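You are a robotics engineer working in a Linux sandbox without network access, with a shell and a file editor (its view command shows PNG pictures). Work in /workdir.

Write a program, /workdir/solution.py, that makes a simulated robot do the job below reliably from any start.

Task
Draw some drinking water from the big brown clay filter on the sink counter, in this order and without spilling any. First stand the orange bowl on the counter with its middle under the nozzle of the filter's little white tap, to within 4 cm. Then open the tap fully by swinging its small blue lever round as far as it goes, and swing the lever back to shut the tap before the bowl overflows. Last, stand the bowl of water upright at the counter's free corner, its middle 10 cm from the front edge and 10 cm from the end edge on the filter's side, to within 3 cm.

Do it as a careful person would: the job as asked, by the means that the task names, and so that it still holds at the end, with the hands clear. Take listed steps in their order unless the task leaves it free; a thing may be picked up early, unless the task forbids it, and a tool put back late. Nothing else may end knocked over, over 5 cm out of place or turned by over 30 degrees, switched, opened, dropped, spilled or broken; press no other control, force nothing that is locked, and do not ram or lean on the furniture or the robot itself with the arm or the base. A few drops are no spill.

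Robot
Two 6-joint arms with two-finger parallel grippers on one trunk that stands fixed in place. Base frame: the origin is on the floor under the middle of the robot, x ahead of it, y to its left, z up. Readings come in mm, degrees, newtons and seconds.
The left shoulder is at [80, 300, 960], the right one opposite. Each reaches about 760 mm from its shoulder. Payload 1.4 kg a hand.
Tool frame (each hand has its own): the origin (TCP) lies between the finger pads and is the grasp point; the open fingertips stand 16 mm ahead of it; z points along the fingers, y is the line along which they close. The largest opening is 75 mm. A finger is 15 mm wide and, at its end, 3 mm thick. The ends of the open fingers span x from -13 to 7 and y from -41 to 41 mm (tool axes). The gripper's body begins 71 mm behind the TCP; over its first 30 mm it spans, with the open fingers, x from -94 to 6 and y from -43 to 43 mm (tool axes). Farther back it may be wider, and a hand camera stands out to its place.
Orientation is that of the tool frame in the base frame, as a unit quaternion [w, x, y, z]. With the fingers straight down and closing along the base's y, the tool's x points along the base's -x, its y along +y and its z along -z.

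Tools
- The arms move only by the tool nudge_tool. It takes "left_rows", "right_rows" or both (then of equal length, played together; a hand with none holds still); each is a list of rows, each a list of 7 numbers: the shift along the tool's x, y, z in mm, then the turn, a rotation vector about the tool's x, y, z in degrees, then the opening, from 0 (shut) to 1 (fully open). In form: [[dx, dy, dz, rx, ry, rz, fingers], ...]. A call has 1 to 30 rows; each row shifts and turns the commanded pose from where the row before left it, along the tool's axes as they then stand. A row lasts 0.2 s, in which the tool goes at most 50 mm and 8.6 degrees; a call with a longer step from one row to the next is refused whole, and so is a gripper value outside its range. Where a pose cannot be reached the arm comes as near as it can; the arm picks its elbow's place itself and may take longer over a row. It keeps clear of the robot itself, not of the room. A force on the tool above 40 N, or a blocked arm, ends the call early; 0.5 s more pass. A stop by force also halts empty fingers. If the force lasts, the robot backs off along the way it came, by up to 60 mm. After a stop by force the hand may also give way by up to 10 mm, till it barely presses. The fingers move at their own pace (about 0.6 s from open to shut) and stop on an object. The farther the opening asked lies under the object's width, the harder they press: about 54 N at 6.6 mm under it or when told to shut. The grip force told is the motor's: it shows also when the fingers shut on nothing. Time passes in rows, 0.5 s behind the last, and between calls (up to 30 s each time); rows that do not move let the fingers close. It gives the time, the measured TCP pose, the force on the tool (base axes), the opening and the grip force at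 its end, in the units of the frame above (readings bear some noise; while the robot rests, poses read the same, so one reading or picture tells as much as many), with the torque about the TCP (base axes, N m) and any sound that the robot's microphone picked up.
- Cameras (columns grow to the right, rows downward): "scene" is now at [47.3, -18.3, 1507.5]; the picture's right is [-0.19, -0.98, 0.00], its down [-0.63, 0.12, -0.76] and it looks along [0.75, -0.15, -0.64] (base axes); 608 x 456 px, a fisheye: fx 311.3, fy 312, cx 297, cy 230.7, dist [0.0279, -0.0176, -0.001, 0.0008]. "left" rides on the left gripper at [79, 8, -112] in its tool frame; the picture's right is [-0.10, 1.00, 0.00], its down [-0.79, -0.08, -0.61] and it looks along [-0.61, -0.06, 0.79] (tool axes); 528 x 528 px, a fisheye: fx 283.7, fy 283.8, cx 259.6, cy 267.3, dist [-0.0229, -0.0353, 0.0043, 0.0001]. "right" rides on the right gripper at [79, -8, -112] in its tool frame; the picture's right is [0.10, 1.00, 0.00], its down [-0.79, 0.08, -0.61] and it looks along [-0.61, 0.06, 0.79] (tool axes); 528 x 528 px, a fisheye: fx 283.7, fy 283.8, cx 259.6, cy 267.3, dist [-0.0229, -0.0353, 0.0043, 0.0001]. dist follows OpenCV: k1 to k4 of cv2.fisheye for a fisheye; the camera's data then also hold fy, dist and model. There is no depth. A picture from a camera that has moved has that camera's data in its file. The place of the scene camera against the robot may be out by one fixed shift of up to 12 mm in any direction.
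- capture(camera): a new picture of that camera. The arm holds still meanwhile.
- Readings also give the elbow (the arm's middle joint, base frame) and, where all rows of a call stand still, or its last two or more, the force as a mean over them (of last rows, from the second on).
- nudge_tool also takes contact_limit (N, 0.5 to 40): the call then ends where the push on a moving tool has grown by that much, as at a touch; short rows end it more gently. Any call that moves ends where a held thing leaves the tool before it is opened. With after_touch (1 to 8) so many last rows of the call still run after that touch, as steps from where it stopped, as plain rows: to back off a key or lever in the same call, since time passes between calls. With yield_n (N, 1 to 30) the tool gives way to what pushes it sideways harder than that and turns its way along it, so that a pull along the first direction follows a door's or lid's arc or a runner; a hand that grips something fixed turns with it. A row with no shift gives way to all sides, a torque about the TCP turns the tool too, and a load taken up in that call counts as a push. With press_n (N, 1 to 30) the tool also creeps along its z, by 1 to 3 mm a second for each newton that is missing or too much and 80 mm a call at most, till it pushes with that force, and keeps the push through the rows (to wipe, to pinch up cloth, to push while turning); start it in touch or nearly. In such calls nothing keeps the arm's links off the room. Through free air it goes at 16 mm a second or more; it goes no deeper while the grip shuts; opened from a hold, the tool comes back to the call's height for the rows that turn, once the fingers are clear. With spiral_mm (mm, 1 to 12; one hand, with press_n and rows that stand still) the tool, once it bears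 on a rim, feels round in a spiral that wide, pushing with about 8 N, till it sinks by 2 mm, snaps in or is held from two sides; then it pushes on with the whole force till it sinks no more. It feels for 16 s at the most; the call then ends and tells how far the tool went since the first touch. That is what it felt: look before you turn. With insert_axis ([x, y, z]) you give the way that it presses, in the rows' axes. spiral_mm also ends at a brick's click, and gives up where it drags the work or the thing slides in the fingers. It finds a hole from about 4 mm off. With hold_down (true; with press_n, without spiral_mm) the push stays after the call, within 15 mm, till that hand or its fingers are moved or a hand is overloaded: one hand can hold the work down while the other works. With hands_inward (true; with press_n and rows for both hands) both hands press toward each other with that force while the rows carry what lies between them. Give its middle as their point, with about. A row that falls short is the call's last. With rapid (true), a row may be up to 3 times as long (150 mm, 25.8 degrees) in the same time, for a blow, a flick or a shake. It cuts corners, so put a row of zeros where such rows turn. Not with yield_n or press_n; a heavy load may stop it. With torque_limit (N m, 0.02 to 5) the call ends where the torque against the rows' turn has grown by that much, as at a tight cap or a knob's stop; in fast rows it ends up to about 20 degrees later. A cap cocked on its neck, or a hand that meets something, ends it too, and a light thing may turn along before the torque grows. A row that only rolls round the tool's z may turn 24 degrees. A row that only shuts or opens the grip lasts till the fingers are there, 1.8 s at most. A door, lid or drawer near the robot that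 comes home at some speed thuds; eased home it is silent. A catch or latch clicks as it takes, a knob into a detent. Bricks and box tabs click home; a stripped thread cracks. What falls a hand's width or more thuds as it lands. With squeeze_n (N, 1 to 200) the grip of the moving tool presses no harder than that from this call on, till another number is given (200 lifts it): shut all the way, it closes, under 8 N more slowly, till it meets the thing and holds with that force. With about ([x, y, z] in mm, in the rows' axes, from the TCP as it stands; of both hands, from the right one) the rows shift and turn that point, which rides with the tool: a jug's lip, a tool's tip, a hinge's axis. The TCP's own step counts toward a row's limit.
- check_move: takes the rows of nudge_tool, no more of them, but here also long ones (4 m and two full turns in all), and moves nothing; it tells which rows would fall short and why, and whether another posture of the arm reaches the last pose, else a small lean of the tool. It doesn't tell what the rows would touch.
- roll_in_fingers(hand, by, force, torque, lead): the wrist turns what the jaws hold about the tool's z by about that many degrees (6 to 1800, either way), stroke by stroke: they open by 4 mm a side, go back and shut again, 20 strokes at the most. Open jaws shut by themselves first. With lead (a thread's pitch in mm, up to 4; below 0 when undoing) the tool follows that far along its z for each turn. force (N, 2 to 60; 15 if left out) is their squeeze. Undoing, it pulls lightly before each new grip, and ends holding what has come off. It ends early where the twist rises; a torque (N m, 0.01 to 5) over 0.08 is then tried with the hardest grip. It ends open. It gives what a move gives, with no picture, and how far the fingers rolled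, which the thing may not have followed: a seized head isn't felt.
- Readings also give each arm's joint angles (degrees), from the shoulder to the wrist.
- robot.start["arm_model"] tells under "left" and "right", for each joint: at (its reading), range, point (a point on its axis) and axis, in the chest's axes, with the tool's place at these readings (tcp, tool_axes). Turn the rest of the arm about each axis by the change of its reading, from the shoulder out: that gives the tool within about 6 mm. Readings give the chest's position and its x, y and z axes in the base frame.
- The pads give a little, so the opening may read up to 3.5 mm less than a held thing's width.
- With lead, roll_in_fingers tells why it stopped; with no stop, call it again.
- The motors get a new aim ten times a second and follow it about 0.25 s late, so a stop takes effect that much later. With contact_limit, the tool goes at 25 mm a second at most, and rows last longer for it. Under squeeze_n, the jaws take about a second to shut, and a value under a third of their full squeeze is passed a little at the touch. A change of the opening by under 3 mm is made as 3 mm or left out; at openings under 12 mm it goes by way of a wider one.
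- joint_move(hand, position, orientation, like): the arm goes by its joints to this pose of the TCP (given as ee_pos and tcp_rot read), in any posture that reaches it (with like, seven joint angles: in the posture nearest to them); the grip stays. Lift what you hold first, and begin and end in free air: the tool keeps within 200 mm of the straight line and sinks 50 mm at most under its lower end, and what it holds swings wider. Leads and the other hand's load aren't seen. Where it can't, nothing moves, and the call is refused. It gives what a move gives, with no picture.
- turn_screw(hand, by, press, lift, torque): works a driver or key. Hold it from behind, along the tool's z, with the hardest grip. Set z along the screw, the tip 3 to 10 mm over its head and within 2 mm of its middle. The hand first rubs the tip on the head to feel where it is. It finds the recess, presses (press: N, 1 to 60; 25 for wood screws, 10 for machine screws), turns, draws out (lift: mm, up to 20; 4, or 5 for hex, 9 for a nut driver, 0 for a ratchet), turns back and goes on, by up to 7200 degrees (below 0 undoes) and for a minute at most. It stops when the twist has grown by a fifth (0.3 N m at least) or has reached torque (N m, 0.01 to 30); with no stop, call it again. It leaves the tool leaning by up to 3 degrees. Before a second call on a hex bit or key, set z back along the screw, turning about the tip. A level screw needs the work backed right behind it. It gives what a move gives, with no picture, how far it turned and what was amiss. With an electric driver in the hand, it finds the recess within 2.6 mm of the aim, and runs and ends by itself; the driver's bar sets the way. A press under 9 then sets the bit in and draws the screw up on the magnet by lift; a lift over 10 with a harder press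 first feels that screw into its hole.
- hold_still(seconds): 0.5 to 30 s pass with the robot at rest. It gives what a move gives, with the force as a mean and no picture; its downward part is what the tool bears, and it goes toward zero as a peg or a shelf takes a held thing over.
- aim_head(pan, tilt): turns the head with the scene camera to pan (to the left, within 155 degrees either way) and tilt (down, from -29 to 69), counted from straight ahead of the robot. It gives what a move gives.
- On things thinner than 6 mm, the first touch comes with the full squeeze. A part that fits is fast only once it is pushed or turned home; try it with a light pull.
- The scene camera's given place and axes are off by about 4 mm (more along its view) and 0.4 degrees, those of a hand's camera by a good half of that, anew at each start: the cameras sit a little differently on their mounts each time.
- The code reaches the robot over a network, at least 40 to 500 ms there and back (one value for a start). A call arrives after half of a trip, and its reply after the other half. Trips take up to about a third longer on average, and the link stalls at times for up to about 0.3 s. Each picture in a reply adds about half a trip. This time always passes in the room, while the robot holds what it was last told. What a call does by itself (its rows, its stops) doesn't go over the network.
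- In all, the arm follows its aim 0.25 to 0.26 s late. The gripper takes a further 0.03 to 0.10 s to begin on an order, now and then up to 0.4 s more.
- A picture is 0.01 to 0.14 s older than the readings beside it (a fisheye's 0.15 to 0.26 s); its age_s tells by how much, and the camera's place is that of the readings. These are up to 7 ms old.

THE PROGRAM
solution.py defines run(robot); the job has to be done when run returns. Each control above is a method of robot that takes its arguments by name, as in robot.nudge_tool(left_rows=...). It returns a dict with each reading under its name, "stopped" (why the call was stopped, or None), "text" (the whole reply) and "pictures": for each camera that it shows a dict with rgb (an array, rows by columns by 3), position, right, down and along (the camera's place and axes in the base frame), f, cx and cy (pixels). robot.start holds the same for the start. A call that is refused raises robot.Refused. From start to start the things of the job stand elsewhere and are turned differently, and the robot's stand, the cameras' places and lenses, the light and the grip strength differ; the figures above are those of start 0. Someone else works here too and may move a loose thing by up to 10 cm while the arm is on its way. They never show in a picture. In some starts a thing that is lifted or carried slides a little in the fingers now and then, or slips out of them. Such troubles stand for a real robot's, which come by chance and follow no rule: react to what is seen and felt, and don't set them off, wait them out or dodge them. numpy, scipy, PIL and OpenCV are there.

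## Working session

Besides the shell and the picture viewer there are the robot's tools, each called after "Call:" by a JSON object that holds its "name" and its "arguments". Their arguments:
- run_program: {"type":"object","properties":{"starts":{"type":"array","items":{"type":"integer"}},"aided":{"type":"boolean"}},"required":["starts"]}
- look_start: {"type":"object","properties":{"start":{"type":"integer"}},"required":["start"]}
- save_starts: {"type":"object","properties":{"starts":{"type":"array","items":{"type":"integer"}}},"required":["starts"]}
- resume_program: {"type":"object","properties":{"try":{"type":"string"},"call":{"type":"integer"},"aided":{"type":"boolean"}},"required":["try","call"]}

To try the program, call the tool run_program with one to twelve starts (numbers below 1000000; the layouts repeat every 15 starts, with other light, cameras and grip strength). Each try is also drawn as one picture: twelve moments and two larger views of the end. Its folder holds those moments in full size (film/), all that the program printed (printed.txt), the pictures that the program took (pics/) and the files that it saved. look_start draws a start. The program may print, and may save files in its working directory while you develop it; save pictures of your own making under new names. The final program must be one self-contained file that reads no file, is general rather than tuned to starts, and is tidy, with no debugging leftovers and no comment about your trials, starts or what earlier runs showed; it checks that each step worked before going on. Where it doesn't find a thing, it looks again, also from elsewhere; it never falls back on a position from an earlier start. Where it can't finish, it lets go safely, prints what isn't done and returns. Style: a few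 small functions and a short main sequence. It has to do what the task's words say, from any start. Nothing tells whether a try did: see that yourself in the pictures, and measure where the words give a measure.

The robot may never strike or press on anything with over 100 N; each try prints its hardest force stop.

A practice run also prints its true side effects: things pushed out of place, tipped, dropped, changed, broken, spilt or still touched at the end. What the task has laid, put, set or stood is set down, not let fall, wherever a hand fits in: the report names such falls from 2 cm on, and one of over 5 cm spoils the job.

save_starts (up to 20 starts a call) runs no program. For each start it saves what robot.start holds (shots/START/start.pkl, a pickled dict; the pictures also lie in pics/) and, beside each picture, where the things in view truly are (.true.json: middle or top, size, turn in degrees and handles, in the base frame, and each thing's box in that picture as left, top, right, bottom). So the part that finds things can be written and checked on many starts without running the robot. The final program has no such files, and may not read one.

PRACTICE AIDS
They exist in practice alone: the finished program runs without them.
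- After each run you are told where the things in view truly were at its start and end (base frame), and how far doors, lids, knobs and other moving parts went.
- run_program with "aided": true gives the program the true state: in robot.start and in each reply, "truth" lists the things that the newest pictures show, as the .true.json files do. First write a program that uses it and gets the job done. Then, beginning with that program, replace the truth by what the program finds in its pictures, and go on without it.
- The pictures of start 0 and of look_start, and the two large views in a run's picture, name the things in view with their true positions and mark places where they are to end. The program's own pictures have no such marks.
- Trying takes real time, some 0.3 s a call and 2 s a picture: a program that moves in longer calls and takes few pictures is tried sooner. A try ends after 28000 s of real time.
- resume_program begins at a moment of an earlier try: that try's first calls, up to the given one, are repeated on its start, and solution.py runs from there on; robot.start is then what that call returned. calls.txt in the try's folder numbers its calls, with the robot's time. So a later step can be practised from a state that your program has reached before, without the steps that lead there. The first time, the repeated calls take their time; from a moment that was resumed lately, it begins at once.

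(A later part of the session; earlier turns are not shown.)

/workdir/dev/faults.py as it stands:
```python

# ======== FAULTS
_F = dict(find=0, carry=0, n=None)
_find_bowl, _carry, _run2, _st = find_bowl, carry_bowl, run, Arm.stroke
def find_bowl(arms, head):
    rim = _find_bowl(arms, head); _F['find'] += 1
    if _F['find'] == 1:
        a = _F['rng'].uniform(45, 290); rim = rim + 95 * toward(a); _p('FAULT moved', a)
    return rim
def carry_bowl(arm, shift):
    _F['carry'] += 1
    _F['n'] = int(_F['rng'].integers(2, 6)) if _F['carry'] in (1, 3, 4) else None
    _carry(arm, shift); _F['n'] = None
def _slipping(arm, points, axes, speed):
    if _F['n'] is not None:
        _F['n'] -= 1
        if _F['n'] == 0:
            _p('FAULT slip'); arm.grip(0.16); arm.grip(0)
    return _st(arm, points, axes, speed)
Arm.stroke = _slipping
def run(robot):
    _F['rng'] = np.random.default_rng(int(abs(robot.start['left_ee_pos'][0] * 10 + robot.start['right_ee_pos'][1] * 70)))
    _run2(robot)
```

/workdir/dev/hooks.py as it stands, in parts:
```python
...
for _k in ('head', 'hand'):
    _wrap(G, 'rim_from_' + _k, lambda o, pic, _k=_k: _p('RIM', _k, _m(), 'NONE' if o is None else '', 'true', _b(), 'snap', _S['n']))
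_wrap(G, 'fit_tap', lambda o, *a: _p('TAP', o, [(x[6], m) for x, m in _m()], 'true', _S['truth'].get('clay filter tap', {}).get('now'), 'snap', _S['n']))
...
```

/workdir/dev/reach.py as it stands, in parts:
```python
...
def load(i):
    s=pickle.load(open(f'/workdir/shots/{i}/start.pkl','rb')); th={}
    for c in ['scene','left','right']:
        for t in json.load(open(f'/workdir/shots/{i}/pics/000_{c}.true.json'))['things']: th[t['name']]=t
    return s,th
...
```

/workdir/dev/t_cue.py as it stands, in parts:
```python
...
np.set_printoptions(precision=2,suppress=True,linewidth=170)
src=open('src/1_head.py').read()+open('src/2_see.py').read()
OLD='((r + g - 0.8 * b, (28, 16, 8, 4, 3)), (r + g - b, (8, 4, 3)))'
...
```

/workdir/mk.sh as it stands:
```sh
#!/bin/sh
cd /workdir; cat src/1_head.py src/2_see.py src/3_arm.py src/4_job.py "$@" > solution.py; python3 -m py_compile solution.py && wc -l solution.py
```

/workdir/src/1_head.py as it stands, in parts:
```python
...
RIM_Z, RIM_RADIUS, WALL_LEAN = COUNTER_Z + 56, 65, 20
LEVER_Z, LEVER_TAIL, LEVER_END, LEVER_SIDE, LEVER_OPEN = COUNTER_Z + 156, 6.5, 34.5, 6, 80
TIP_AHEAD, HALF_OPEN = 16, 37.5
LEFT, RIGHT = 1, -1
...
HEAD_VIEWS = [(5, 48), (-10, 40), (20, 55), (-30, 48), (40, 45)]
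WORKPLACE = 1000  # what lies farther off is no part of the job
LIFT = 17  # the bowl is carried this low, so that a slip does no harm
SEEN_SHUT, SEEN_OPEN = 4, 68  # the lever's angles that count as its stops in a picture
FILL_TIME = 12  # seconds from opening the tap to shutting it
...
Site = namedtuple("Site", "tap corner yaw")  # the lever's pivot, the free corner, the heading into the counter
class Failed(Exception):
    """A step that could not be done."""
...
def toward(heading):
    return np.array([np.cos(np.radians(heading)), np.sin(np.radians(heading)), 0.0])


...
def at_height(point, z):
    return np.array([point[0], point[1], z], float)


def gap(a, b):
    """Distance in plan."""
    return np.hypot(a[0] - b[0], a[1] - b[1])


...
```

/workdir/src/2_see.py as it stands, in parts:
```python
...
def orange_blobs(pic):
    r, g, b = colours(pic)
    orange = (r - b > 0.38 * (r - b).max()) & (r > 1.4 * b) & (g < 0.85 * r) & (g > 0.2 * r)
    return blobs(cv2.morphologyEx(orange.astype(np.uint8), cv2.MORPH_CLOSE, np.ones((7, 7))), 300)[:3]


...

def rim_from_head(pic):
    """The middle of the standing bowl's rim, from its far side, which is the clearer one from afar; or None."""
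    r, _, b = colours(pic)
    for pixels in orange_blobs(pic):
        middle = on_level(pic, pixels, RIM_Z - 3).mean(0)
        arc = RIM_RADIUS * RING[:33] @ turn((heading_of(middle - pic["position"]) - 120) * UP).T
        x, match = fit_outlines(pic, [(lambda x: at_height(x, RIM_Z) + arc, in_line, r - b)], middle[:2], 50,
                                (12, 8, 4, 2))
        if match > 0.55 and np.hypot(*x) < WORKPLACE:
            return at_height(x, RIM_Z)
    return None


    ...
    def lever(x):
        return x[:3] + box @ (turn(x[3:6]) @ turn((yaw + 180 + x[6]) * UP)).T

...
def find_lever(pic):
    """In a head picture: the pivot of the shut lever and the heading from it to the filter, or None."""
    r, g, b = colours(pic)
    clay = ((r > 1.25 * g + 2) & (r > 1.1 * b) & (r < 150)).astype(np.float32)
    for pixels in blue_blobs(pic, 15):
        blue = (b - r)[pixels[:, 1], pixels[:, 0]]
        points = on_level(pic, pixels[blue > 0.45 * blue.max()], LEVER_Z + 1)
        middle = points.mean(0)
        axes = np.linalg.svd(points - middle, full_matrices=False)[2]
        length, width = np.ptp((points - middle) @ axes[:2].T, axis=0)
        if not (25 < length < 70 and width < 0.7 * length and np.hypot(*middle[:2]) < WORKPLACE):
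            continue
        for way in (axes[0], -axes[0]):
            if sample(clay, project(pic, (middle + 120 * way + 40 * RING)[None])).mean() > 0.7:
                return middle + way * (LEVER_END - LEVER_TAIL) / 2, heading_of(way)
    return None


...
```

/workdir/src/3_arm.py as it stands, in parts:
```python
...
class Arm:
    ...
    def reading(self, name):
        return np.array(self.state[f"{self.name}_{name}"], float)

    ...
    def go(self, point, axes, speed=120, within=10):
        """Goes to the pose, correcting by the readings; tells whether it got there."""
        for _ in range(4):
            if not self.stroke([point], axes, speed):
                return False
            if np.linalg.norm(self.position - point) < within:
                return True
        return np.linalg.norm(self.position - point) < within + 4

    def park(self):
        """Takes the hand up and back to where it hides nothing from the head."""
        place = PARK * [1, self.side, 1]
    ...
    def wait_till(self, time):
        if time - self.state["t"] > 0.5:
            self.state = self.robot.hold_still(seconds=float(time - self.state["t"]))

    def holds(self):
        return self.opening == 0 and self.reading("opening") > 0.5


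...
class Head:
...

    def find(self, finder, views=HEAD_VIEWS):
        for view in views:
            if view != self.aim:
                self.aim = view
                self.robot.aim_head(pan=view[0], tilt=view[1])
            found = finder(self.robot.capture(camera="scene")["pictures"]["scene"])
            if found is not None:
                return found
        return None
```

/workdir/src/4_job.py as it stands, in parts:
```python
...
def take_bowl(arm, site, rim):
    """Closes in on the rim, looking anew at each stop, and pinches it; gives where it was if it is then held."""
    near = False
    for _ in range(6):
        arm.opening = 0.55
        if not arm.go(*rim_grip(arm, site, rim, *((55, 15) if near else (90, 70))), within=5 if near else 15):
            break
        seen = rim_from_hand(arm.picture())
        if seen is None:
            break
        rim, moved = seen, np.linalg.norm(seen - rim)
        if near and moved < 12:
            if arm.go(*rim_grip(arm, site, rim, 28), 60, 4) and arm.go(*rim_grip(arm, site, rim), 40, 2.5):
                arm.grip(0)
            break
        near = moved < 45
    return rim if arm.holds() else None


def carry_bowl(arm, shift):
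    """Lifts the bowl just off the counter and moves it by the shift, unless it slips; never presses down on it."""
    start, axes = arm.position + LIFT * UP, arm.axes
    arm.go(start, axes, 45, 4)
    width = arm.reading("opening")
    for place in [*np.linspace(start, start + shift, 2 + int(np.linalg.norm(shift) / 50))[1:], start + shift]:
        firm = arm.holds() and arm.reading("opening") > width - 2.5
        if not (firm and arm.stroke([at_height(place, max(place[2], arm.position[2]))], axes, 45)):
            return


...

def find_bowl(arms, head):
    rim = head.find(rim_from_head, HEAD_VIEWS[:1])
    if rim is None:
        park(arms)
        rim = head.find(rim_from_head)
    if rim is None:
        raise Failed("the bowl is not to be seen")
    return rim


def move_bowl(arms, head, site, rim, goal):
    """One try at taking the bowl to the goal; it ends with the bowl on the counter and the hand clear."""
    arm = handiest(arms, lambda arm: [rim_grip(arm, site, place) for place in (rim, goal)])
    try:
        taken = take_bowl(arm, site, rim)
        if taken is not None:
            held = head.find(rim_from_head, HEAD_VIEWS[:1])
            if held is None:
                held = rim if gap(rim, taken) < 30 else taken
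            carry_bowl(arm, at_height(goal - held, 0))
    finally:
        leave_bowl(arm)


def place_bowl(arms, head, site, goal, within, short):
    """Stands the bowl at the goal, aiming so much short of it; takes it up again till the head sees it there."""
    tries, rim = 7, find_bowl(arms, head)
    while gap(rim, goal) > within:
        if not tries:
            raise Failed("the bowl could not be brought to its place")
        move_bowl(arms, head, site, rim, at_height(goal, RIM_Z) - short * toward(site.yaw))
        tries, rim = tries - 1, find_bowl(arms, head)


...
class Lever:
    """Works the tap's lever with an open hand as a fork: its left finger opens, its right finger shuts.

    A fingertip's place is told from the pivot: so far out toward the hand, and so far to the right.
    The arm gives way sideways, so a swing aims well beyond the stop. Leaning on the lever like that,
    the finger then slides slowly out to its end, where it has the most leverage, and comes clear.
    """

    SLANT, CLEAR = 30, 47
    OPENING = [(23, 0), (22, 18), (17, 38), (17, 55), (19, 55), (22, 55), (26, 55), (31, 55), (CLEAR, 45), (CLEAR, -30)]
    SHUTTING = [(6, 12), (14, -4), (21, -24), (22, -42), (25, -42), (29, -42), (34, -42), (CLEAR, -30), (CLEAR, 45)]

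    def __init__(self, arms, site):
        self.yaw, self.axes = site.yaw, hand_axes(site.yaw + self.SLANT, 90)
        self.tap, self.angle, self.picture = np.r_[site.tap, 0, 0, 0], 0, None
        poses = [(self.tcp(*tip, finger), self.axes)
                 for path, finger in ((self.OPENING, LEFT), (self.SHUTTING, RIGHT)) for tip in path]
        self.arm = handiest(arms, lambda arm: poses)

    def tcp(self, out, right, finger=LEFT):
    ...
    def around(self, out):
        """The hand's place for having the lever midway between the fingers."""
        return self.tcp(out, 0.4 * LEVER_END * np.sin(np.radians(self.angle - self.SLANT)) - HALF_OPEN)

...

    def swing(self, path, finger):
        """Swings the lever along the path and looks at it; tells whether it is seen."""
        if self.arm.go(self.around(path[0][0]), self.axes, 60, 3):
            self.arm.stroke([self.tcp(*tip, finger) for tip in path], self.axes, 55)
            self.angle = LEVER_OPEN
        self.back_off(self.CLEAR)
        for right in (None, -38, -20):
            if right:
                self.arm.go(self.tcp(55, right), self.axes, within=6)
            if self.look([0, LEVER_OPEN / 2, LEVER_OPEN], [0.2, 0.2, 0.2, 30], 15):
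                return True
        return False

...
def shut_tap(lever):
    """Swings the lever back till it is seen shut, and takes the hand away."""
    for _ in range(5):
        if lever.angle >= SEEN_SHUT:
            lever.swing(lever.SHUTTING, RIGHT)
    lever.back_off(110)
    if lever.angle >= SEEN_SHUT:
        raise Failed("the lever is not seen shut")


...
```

```bash
cd /workdir && python3 - <<'E'
def edit(f,*pairs):
    s=open(f).read()
    for o,n in pairs:
        assert s.count(o)==1,(f,o); s=s.replace(o,n)
    open(f,'w').write(s)
edit('src/1_head.py',
 ("SEEN_SHUT, SEEN_OPEN = 4, 68 ","SEEN_SHUT, SEEN_OPEN = 4, 76 "),
 ("WORKPLACE = 1000  # what lies farther off is no part of the job","WORKPLACE = 1000, 600  # how far from the robot, and from the counter's corner, the things of the job can be"))
edit('src/1_head.py',("WORKPLACE = 1000, 600  # how far from the robot, and from the counter's corner, the things of the job can be","FROM_ROBOT, FROM_CORNER = 1000, 600  # what lies farther off is no part of the job"))
edit('src/2_see.py',
 ("(r - b > 0.38 * (r - b).max()) & (r > 1.4 * b) & (g < 0.85 * r)","(r - b > max(45, 0.38 * (r - b).max())) & (r > 1.4 * b) & (g < 0.8 * r)"),
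 ('''def rim_from_head(pic):
    """The middle of the standing bowl's rim, from its far side, which is the clearer one from afar; or None."""''',
  '''def rim_from_head(pic, site):
    """The middle of the bowl's rim on the counter, from its far side, which is the clearer one from afar; or None."""'''),
 ('''        if match > 0.55 and np.hypot(*x) < WORKPLACE:
            return at_height(x, RIM_Z)''','''        rim = at_height(x, RIM_Z)
        if match > 0.55 and all(0 < (rim - site.corner) @ toward(site.yaw + side) < FROM_CORNER for side in (0, 90)):
            return rim'''),
 ("np.hypot(*middle[:2]) < WORKPLACE","np.hypot(*middle[:2]) < FROM_ROBOT"))
edit('src/3_arm.py',
 ("def find(self, finder, views=HEAD_VIEWS):","def find(self, finder, *known, views=HEAD_VIEWS):"),
 ('''["pictures"]["scene"])''','''["pictures"]["scene"], *known)'''))
edit('src/4_job.py',
 ("        if seen is None:\n            break\n        rim, moved","        if seen is None or gap(seen, rim) > 2 * RIM_RADIUS:\n            break\n        rim, moved"),
 ('''        firm = arm.holds() and arm.reading("opening") > width - 2.5
''','''        firm = arm.holds() and arm.reading("opening") > width - 2.5 and gap(arm.position, place) < 70
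'''),
 ('''def find_bowl(arms, head):
    rim = head.find(rim_from_head, HEAD_VIEWS[:1])''','''def find_bowl(arms, head, site):
    rim = head.find(rim_from_head, site, views=HEAD_VIEWS[:1])'''),
 ("rim = head.find(rim_from_head)\n","rim = head.find(rim_from_head, site)\n"),
 ('''            held = head.find(rim_from_head, HEAD_VIEWS[:1])
            if held is None:''','''            held = head.find(rim_from_head, site, views=HEAD_VIEWS[:1])
            if held is None or gap(held, taken) > 40:'''),
 ("7, find_bowl(arms, head)","7, find_bowl(arms, head, site)"),("- 1, find_bowl(arms, head)","- 1, find_bowl(arms, head, site)"),
 ('''    OPENING = [(23, 0), (22, 18), (17, 38), (17, 55), (19, 55), (22, 55), (26, 55), (31, 55), (CLEAR, 45), (CLEAR, -30)]
    SHUTTING = [(6, 12), (14, -4), (21, -24), (22, -42), (25, -42), (29, -42), (34, -42), (CLEAR, -30), (CLEAR, 45)]
''','''    OPENING = [(21, -5), (15, 10), (14, 42), (17, 50), (20, 55), (23, 55), (27, 55), (32, 55)]
    SHUTTING = [(3, 24), (12, 6), (19, -20), (20, -42), (23, -42), (27, -42), (31, -42), (36, -42)]
'''),
 ('''    def swing(self, path, finger):
        """Swings the lever along the path and looks at it; tells whether it is seen."""
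        if self.arm.go(self.around(path[0][0]), self.axes, 60, 3):
''','''    def swing(self, path, finger, again):
        """Swings the lever along the path, deeper in if it is done again, and looks; tells whether it is seen."""
        path = [(out - 4 * again, right) for out, right in path]
        path += [(self.CLEAR, 0.8 * path[-1][1]), (self.CLEAR, 8 - finger * HALF_OPEN)]
        if self.arm.go(self.around(path[0][0]), self.axes, 60, 3):
'''),
 ('''    for _ in range(4):
        if lever.angle < SEEN_SHUT:
            end = lever.arm.state["t"] + FILL_TIME
        if lever.swing(lever.OPENING, LEFT) and lever.angle > SEEN_OPEN:
            return lever.arm.wait_till(end)
        if lever.angle >= SEEN_SHUT and lever.arm.state["t"] > end:
            break
    raise Failed("the lever is not seen at its stop")
''','''    for attempt in range(4):
        if lever.angle < SEEN_SHUT:
            end = lever.arm.state["t"] + FILL_TIME
        seen = lever.swing(lever.OPENING, LEFT, again=attempt > 0)
        if (seen and lever.angle > LEVER_OPEN) or (lever.angle >= SEEN_SHUT and lever.arm.state["t"] > end):
            break
    if not seen or lever.angle < SEEN_OPEN:
        raise Failed("the lever is not seen at its stop")
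    lever.arm.wait_till(end)
'''),
 ('''    for _ in range(5):
        if lever.angle >= SEEN_SHUT:
            lever.swing(lever.SHUTTING, RIGHT)''','''    for attempt in range(5):
        if lever.angle >= SEEN_SHUT:
            lever.swing(lever.SHUTTING, RIGHT, again=attempt % 2 == 1)'''))
edit('dev/hooks.py',("lambda o, pic, _k=_k:","lambda o, pic, *a, _k=_k:"))
edit('dev/faults.py',("def find_bowl(arms, head):\n    rim = _find_bowl(arms, head)","def find_bowl(arms, head, site):\n    rim = _find_bowl(arms, head, site)"))
E
cat > dev/t_head.py <<'E'
# every head picture of the runs: any accepted rim far from the truth / from the earlier estimate?
import sys,glob,os,pickle,numpy as np
sys.path.insert(0,'/workdir/dev')
from reach import load
from multiprocessing import Pool
exec(open('src/1_head.py').read()+open('src/2_see.py').read())
def one(d):
    T=load(int(d.split('start')[1])%15)[1]; piv=np.array(T['clay filter tap']['pivot']); yaw=T['sink counter near end']['yaw']
    site=Site(piv,piv-229*toward(yaw)-175*toward(yaw+90),yaw); out=[]
    for f in sorted(glob.glob(d+'/snap*.pkl')):
        s=pickle.load(open(f,'rb'))
        if s['cam']!='scene': continue
        b=[t for t in s['reply'].get('truth') or [] if t['name']=='bowl']; o=rim_from_head(s['reply']['pictures']['scene'],site)
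        out.append((f[5:],o is not None,bool(b),gap(o,b[0]['centre']) if b and o is not None else np.nan))
    return out
if __name__=='__main__':
    R=sum(Pool(2).map(one,sorted(glob.glob('runs/01[24]*')+glob.glob('runs/02[34]*'))),[])
    e=np.array([r[3] for r in R]); print(len(R),'found',sum(r[1] for r in R),'err',np.nanpercentile(e,[50,95,100]),'found without truth',[r[0] for r in R if r[1] and not r[2]],[r for r in R if r[3]>30])
E
python3 dev/t_head.py; python3 dev/t_cue.py '((r + g - 0.8 * b, (28, 16, 8, 4, 3)), (r + g - b, (8, 4, 3)))'; ./mk.sh dev/hooks.py dev/faults.py; awk 'length>120' solution.py | head
```

```text
339 found 275 err [11.4 22.2 26.8] found without truth [] []
((r + g - 0.8 * b, (28, 16, 8, 4, 3)), (r + g - b, (8, 4, 3)))
  x1 take miss 0/118 match [0.92 0.97 1.  ] dev [0.1 0.6 1.2]
  x1 tap  miss 0/76 match [0.73 0.77 0.98] dev [0.2 2.2 3.9]
  x1.35 take miss 1/118 match [0.63 0.92 0.98] dev [0.6 1.5 6. ]
  x1.35 tap  miss 1/76 match [0.63 0.76 0.95] dev [0.6 4.3 7.3]
723 solution.py
        x, match = fit_outlines(pic, parts, guess + np.r_[shift, 0, 0, 0, 0], np.r_[30, 30, 30, spread], (12, 8, 5, 3, 2))
    _p(' stroke', arm.name[0], np.array(points[-1]), 'err', arm.position - points[-1], 'rot %.1f' % np.linalg.norm(Rotation.from_matrix(axes @ arm.axes.T).as_rotvec(degrees=True)),
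       'F', arm.reading('ft_force'), 'open', arm.reading('opening'), 'elbow %.0f' % arm.reading('joint angles')[3], '' if ok else 'STOPPED ' + str(arm.state['stopped']),
    _wrap(G, 'rim_from_' + _k, lambda o, pic, *a, _k=_k: _p('RIM', _k, _m(), 'NONE' if o is None else '', 'true', _b(), 'snap', _S['n']))
_wrap(G, 'fit_tap', lambda o, *a: _p('TAP', o, [(x[6], m) for x, m in _m()], 'true', _S['truth'].get('clay filter tap', {}).get('now'), 'snap', _S['n']))
    _F['rng'] = np.random.default_rng(int(abs(robot.start['left_ee_pos'][0] * 10 + robot.start['right_ee_pos'][1] * 70)))
```

```bash
cd /workdir && ls && cat mk.sh && wc -l src/*.py && cat src/1_head.py src/2_see.py
```

```text
__pycache__
dev
mk.sh
old
pics
runs
shots
solution.py
src
start0
tab.py
#!/bin/sh
cd /workdir; cat src/1_head.py src/2_see.py src/3_arm.py src/4_job.py "$@" > solution.py; python3 -m py_compile solution.py && wc -l solution.py
   95 src/1_head.py
  212 src/2_see.py
  124 src/3_arm.py
  217 src/4_job.py
  648 total
"""Draws water from the clay filter into the orange bowl and stands the bowl at the counter's free corner.

Each step is done by the arm that reaches it best. The head camera gives the layout, and the hand's camera guides
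every contact, since the arm's readings are only roughly true. Lengths are in mm, angles in degrees, forces in N.
"""
from collections import namedtuple

import cv2
import numpy as np
from scipy.optimize import least_squares
from scipy.spatial.transform import Rotation

COUNTER_Z, SLAB, BEVEL = 870, 28, 6
RIM_Z, RIM_RADIUS, WALL_LEAN = COUNTER_Z + 56, 65, 20
LEVER_Z, LEVER_TAIL, LEVER_END, LEVER_SIDE, LEVER_OPEN = COUNTER_Z + 156, 6.5, 34.5, 6, 80

TIP_AHEAD, HALF_OPEN = 16, 37.5
LEFT, RIGHT = 1, -1
SHOULDER, WRIST, PARK = np.array([80, 300, 960]), np.array([-42, 0, -167]), np.array([330, 345, 1060])
JOINTS = [0, 1, 3, 4, 5, 6]
PLAY = np.array([0.1, 0, 0.45, 0.4, 0.18, 0.25])  # by how much friction keeps each joint behind its aim
PLAY_BY_REACH = np.array([0, 0.08, 0, 0, 0, 0])  # the shoulder's grows with the weight that it bears
BLOCKED = 25  # a force that friction alone does not show
HEAD_VIEWS = [(5, 48), (-10, 40), (20, 55), (-30, 48), (40, 45)]
FROM_ROBOT, FROM_CORNER = 1000, 600  # what lies farther off is no part of the job
LIFT = 17  # the bowl is carried this low, so that a slip does no harm
SEEN_SHUT, SEEN_OPEN = 4, 76  # the lever's angles that count as its stops in a picture
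FILL_TIME = 12  # seconds from opening the tap to shutting it

PROBES = 60
UP = np.array([0.0, 0.0, 1.0])
RING = np.array([[np.cos(a), np.sin(a), 0] for a in np.linspace(0, 2 * np.pi, 48, endpoint=False)])

Site = namedtuple("Site", "tap corner yaw")  # the lever's pivot, the free corner, the heading into the counter


class Failed(Exception):
    """A step that could not be done."""


# ---------------------------------------------------------------- geometry

def toward(heading):
    return np.array([np.cos(np.radians(heading)), np.sin(np.radians(heading)), 0.0])


def heading_of(vector):
    return np.degrees(np.arctan2(vector[1], vector[0]))


def turn(vector):
    return Rotation.from_rotvec(vector, degrees=True).as_matrix()


def hand_axes(heading, pitch, lean=0):
    """Tool axes with the fingers pitched up from straight down toward the heading, leaning about it."""
    return Rotation.from_euler("ZXY", [heading, -lean, -pitch], degrees=True).as_matrix() @ np.diag([-1, 1, -1])


def at_height(point, z):
    return np.array([point[0], point[1], z], float)


def gap(a, b):
    """Distance in plan."""
    return np.hypot(a[0] - b[0], a[1] - b[1])


def fisheye(pic, angle):
    """The fisheye's factor between a ray's angle and its distance from the picture's middle."""
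    return 1 + sum(k * angle ** (2 * i + 2) for i, k in enumerate(pic["dist"]))


def project(pic, points):
    x, y, z = np.moveaxis((points - pic["position"]) @ np.array([pic["right"], pic["down"], pic["along"]]).T, -1, 0)
    off = np.hypot(x, y) + 1e-9
    angle = np.minimum(np.arctan2(off, z), 1.5)
    scale = angle * fisheye(pic, angle) / off
    return np.stack([pic["cx"] + pic["f"] * scale * x, pic["cy"] + pic["fy"] * scale * y], -1)


def rays(pic, pixels):
    x, y = (pixels[:, 0] - pic["cx"]) / pic["f"], (pixels[:, 1] - pic["cy"]) / pic["fy"]
    angle = off = np.hypot(x, y) + 1e-9
    for _ in range(8):
        angle = np.minimum(off / fisheye(pic, angle), 1.5)
    scale = np.sin(angle) / off
    return np.c_[x * scale, y * scale, np.cos(angle)] @ np.array([pic["right"], pic["down"], pic["along"]])


def on_level(pic, pixels, z):
    way = rays(pic, pixels)
    return pic["position"] + way * ((z - pic["position"][2]) / np.minimum(way[:, 2:], -1e-3))


# ---------------------------------------------------------------- seeing

def colours(pic):
    """The red, green and blue planes, balanced so that the picture's pale parts are grey."""
    rgb = pic["rgb"].astype(np.float32)
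    unclipped = rgb[rgb.max(2) < 245][::7] + 1
    pale = unclipped[unclipped.min(1) >= np.percentile(unclipped.min(1), 70)]
    cast = np.median(pale / pale[:, 1:2], axis=0)
    return np.moveaxis(np.minimum(rgb * (cast.max() / cast), 255), -1, 0)


def sample(image, pixels):
    return cv2.remap(image, pixels.astype(np.float32), None, cv2.INTER_LINEAR, borderMode=cv2.BORDER_REPLICATE)


def blobs(mask, least):
    """The pixels of each patch of the mask, largest first."""
    _, labels, stats, _ = cv2.connectedComponentsWithStats(mask.astype(np.uint8))
    area = stats[:, cv2.CC_STAT_AREA]
    return [np.argwhere(labels == k)[:, ::-1] for k in np.argsort(-area) if k and area[k] >= least]


def blue_blobs(pic, least):
    r, g, b = colours(pic)
    return blobs((b - r > 0.38 * b) & (b - g > 0.15 * b) & (b - r > 18), least)


def silhouette(pic, points):
    """The order of those points that make the outline of a convex shape."""
    order = cv2.convexHull(project(pic, points).astype(np.float32), returnPoints=False)[:, 0]
    return np.r_[order, order[0]]


def nearest_edges(pic, points, order, image, reach, in_front):
    """Probes round an outline: the weights that place them, their normals, and where the image falls off there."""
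    flat = project(pic, points)
    sides = np.diff(flat[order], axis=0)
    outward = np.sign(cv2.contourArea(flat[order].astype(np.float32), oriented=True)) * np.array([1, -1])
    length = np.r_[0, np.cumsum(np.linalg.norm(sides, axis=1))]
    side, part = np.divmod(np.interp(np.arange(PROBES) * length[-1] / PROBES, length, range(len(order))), 1)
    side, own = side.astype(int), np.eye(len(points))
    weights = own[order[side]] * (1 - part[:, None]) + own[order[side + 1]] * part[:, None]
    normals = sides[side][:, ::-1] * outward / np.linalg.norm(sides[side], axis=1, keepdims=True)
    steps = np.arange(-reach - 1, reach + 1.1, 0.25)
    profile = sample(image, (weights @ flat)[:, None] + steps[:, None] * normals[:, None])
    fall = profile[:, :-8] - profile[:, 8:]
    edges = weights @ flat + steps[4:-4][fall.argmax(1), None] * normals
    clear = fall.max(1) > max(8, 0.15 * np.percentile(fall.max(1), 80))
    for outline in in_front:
        clear &= [cv2.pointPolygonTest(outline, probe.tolist(), True) < -1 for probe in weights @ flat]
    return weights[clear], normals[clear], edges[clear]


def fit_outlines(pic, parts, start, spread, reaches):
    """Fits x so that each part (points(x), their order, image) lies on its image's edges; gives x and the match."""
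    x = np.array(start, float)
    for reach in reaches:
        found, in_front = [], []
        for points, order, image in parts:
            found.append((points, *nearest_edges(pic, points(x), order(points(x)), image, reach, in_front)))
            in_front.append(project(pic, points(x)).astype(np.float32))

        def misfit(x):
            return np.concatenate([((project(pic, weights @ points(x)) - edges) * normals).sum(1)
                                   for points, weights, normals, edges in found])

        weight = 1 / np.sqrt(1 + (misfit(x) * 2.5 / reach) ** 2)
        for _ in range(3):
            x = least_squares(lambda x: np.r_[weight * misfit(x), (x - start) / spread], x, max_nfev=4).x
            weight = 1 / np.sqrt(1 + (misfit(x) * 5 / reach) ** 2)
    return x, np.sum(np.abs(misfit(x)) < 1.2) / (PROBES * len(parts))


def in_line(points):
    return np.arange(len(points))


def in_loop(points):
    return np.r_[in_line(points), 0]


def rough_rim(pic, pixels):
    """The rim's middle from the width of the bowl's patch and from its top, which is the rim's far side."""
    way = rays(pic, pixels)
    ahead = toward(heading_of(way.mean(0)))
    way = way / (way @ ahead)[:, None]
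    aside = way @ np.cross(UP, ahead)
    half = np.ptp(np.arctan(aside)) / 2
    distance, ahead = RIM_RADIUS / np.sin(half), toward(heading_of(ahead) + np.degrees(np.arctan(aside.min()) + half))
    top = way[np.abs(aside) < 0.3 * half, 2].max(initial=-3)
    return pic["position"] + distance * ahead + (distance + RIM_RADIUS) * top * UP


def orange_blobs(pic):
    r, g, b = colours(pic)
    orange = (r - b > max(45, 0.38 * (r - b).max())) & (r > 1.4 * b) & (g < 0.8 * r) & (g > 0.2 * r)
    return blobs(cv2.morphologyEx(orange.astype(np.uint8), cv2.MORPH_CLOSE, np.ones((7, 7))), 300)[:3]


def rim_from_hand(pic):
    """The middle of the bowl's rim in a picture from near by, or None."""
    r, g, b = colours(pic)

    def ring(x):
        return x[:3] + RIM_RADIUS * RING @ turn([*x[3:], 0]).T

    for pixels in orange_blobs(pic):
        start, spread = [*rough_rim(pic, pixels), 0, 0], [50, 50, 50, 6, 6]
        x, match = max((fit_outlines(pic, [(ring, in_loop, r + g - blue * b)], start, spread, (28, 16, 8, 4, 3))
                        for blue in (0.8, 1.5)), key=lambda fit: fit[1])
        if match > 0.7 and abs(x[2] - RIM_Z) < 70:
            return x[:3]
    return None


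def rim_from_head(pic, site):
    """The middle of the bowl's rim on the counter, from its far side, which is the clearer one from afar; or None."""
    r, _, b = colours(pic)
    for pixels in orange_blobs(pic):
        middle = on_level(pic, pixels, RIM_Z - 3).mean(0)
        arc = RIM_RADIUS * RING[:33] @ turn((heading_of(middle - pic["position"]) - 120) * UP).T
        x, match = fit_outlines(pic, [(lambda x: at_height(x, RIM_Z) + arc, in_line, r - b)], middle[:2], 50,
                                (12, 8, 4, 2))
        rim = at_height(x, RIM_Z)
        if match > 0.55 and all(0 < (rim - site.corner) @ toward(site.yaw + side) < FROM_CORNER for side in (0, 90)):
            return rim
    return None


def tap_parts(pic, yaw):
    """The near side of the tap's body and its lever, for x: the pivot, a small turn of the whole, the lever's angle."""
    r, _, b = colours(pic)
    box = np.array([[u, v, z] for u in (-LEVER_TAIL, LEVER_END) for v in (-LEVER_SIDE, LEVER_SIDE) for z in (-5, 5)])
    box = np.concatenate([box - np.sign(box) * bevel for bevel in 1.2 * (1 - np.eye(3))])

    def lever(x):
        return x[:3] + box @ (turn(x[3:6]) @ turn((yaw + 180 + x[6]) * UP)).T

    def body(x):
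        arc = 8 * RING[:25:2] @ turn((heading_of(pic["position"] - x[:3]) - 90) * UP).T
        return x[:3] + np.r_[arc - 43 * UP, arc[::-1] - 5 * UP] @ turn(x[3:6]).T

    return [(body, in_loop, np.minimum(r, b)),
            (lever, lambda points: silhouette(pic, points), 200 * (b - r) / (b + r + 60))]


def fit_tap(pic, yaw, guesses, spread, reach):
    """The tap as a hand's camera sees it (x of tap_parts), within reach of the guess that fits best; or None."""
    parts, patches = tap_parts(pic, yaw), [rays(pic, pixels).mean(0) for pixels in blue_blobs(pic, 60)]
    best, best_match = None, 0.42
    for guess in guesses if patches else []:
        way = parts[1][0](guess).mean(0) - pic["position"]
        shift = min((patch * np.linalg.norm(way) - way for patch in patches), key=np.linalg.norm)
        x, match = fit_outlines(pic, parts, guess + np.r_[shift, 0, 0, 0, 0], np.r_[30, 30, 30, spread], (12, 8, 5, 3, 2))
        if match > best_match and np.linalg.norm(x[:3] - guess[:3]) < reach:
            best, best_match = x, match
    return best


def find_lever(pic):
    """In a head picture: the pivot of the shut lever and the heading from it to the filter, or None."""
    r, g, b = colours(pic)
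    clay = ((r > 1.25 * g + 2) & (r > 1.1 * b) & (r < 150)).astype(np.float32)
    for pixels in blue_blobs(pic, 15):
        blue = (b - r)[pixels[:, 1], pixels[:, 0]]
        points = on_level(pic, pixels[blue > 0.45 * blue.max()], LEVER_Z + 1)
        middle = points.mean(0)
        axes = np.linalg.svd(points - middle, full_matrices=False)[2]
        length, width = np.ptp((points - middle) @ axes[:2].T, axis=0)
        if not (25 < length < 70 and width < 0.7 * length and np.hypot(*middle[:2]) < FROM_ROBOT):
            continue
        for way in (axes[0], -axes[0]):
            if sample(clay, project(pic, (middle + 120 * way + 40 * RING)[None])).mean() > 0.7:
                return middle + way * (LEVER_END - LEVER_TAIL) / 2, heading_of(way)
    return None


def edge_steps(pic, image, origin, outward, along):
    """Distances outward from the origin, and by how much the image rises across a line on the counter there."""
    distances = np.arange(80.0, 400.0, 2.0)
    strips = sample(image, project(pic, origin + distances[:, None, None] * outward + along))
    return distances[2:-2], np.median(strips[4:] + strips[3:-1] - strips[1:-3] - strips[:-4], axis=1) / 2


def first_edge(distances, rise):
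    """The nearest strong step; the lines behind it belong to the cabinet and the floor."""
    first = np.argmax(rise > 0.45 * rise.max())
    return distances[first + rise[first:first + 5].argmax()]


def find_site(pic):
    """The tap and the counter's free corner in a head picture, or None."""
    lever = find_lever(pic)
    if lever is None:
        return None
    tap, heading = lever
    r, g, b = colours(pic)
    dark, beige = -np.log(g + 25), r - 0.85 * b
    foot, span = at_height(tap, COUNTER_Z), np.linspace(-150, 100, 60)[:, None]

    def edges(yaw):
        return (edge_steps(pic, dark, foot, toward(yaw + 180), span * toward(yaw + 90)),
                edge_steps(pic, beige, foot, toward(yaw - 90), span * toward(yaw)))

    yaw = max(heading + np.arange(-20, 20.1, 0.5), key=lambda yaw: np.prod([rise.max() for _, rise in edges(yaw)]))
    (distances, darker), (_, beiger) = edges(yaw)
    if darker.max() < 0.3 or beiger.max() < 2.5:
        return None
    front, end = first_edge(distances, darker) + BEVEL, first_edge(distances, beiger) - BEVEL
    beyond = (pic["position"] - foot) @ toward(yaw - 90) - end  # from there the slab's own side is seen too
    end -= SLAB * max(beyond, 0) / (pic["position"][2] - COUNTER_Z)
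    return Site(tap, foot + front * toward(yaw + 180) + end * toward(yaw - 90), yaw)
```

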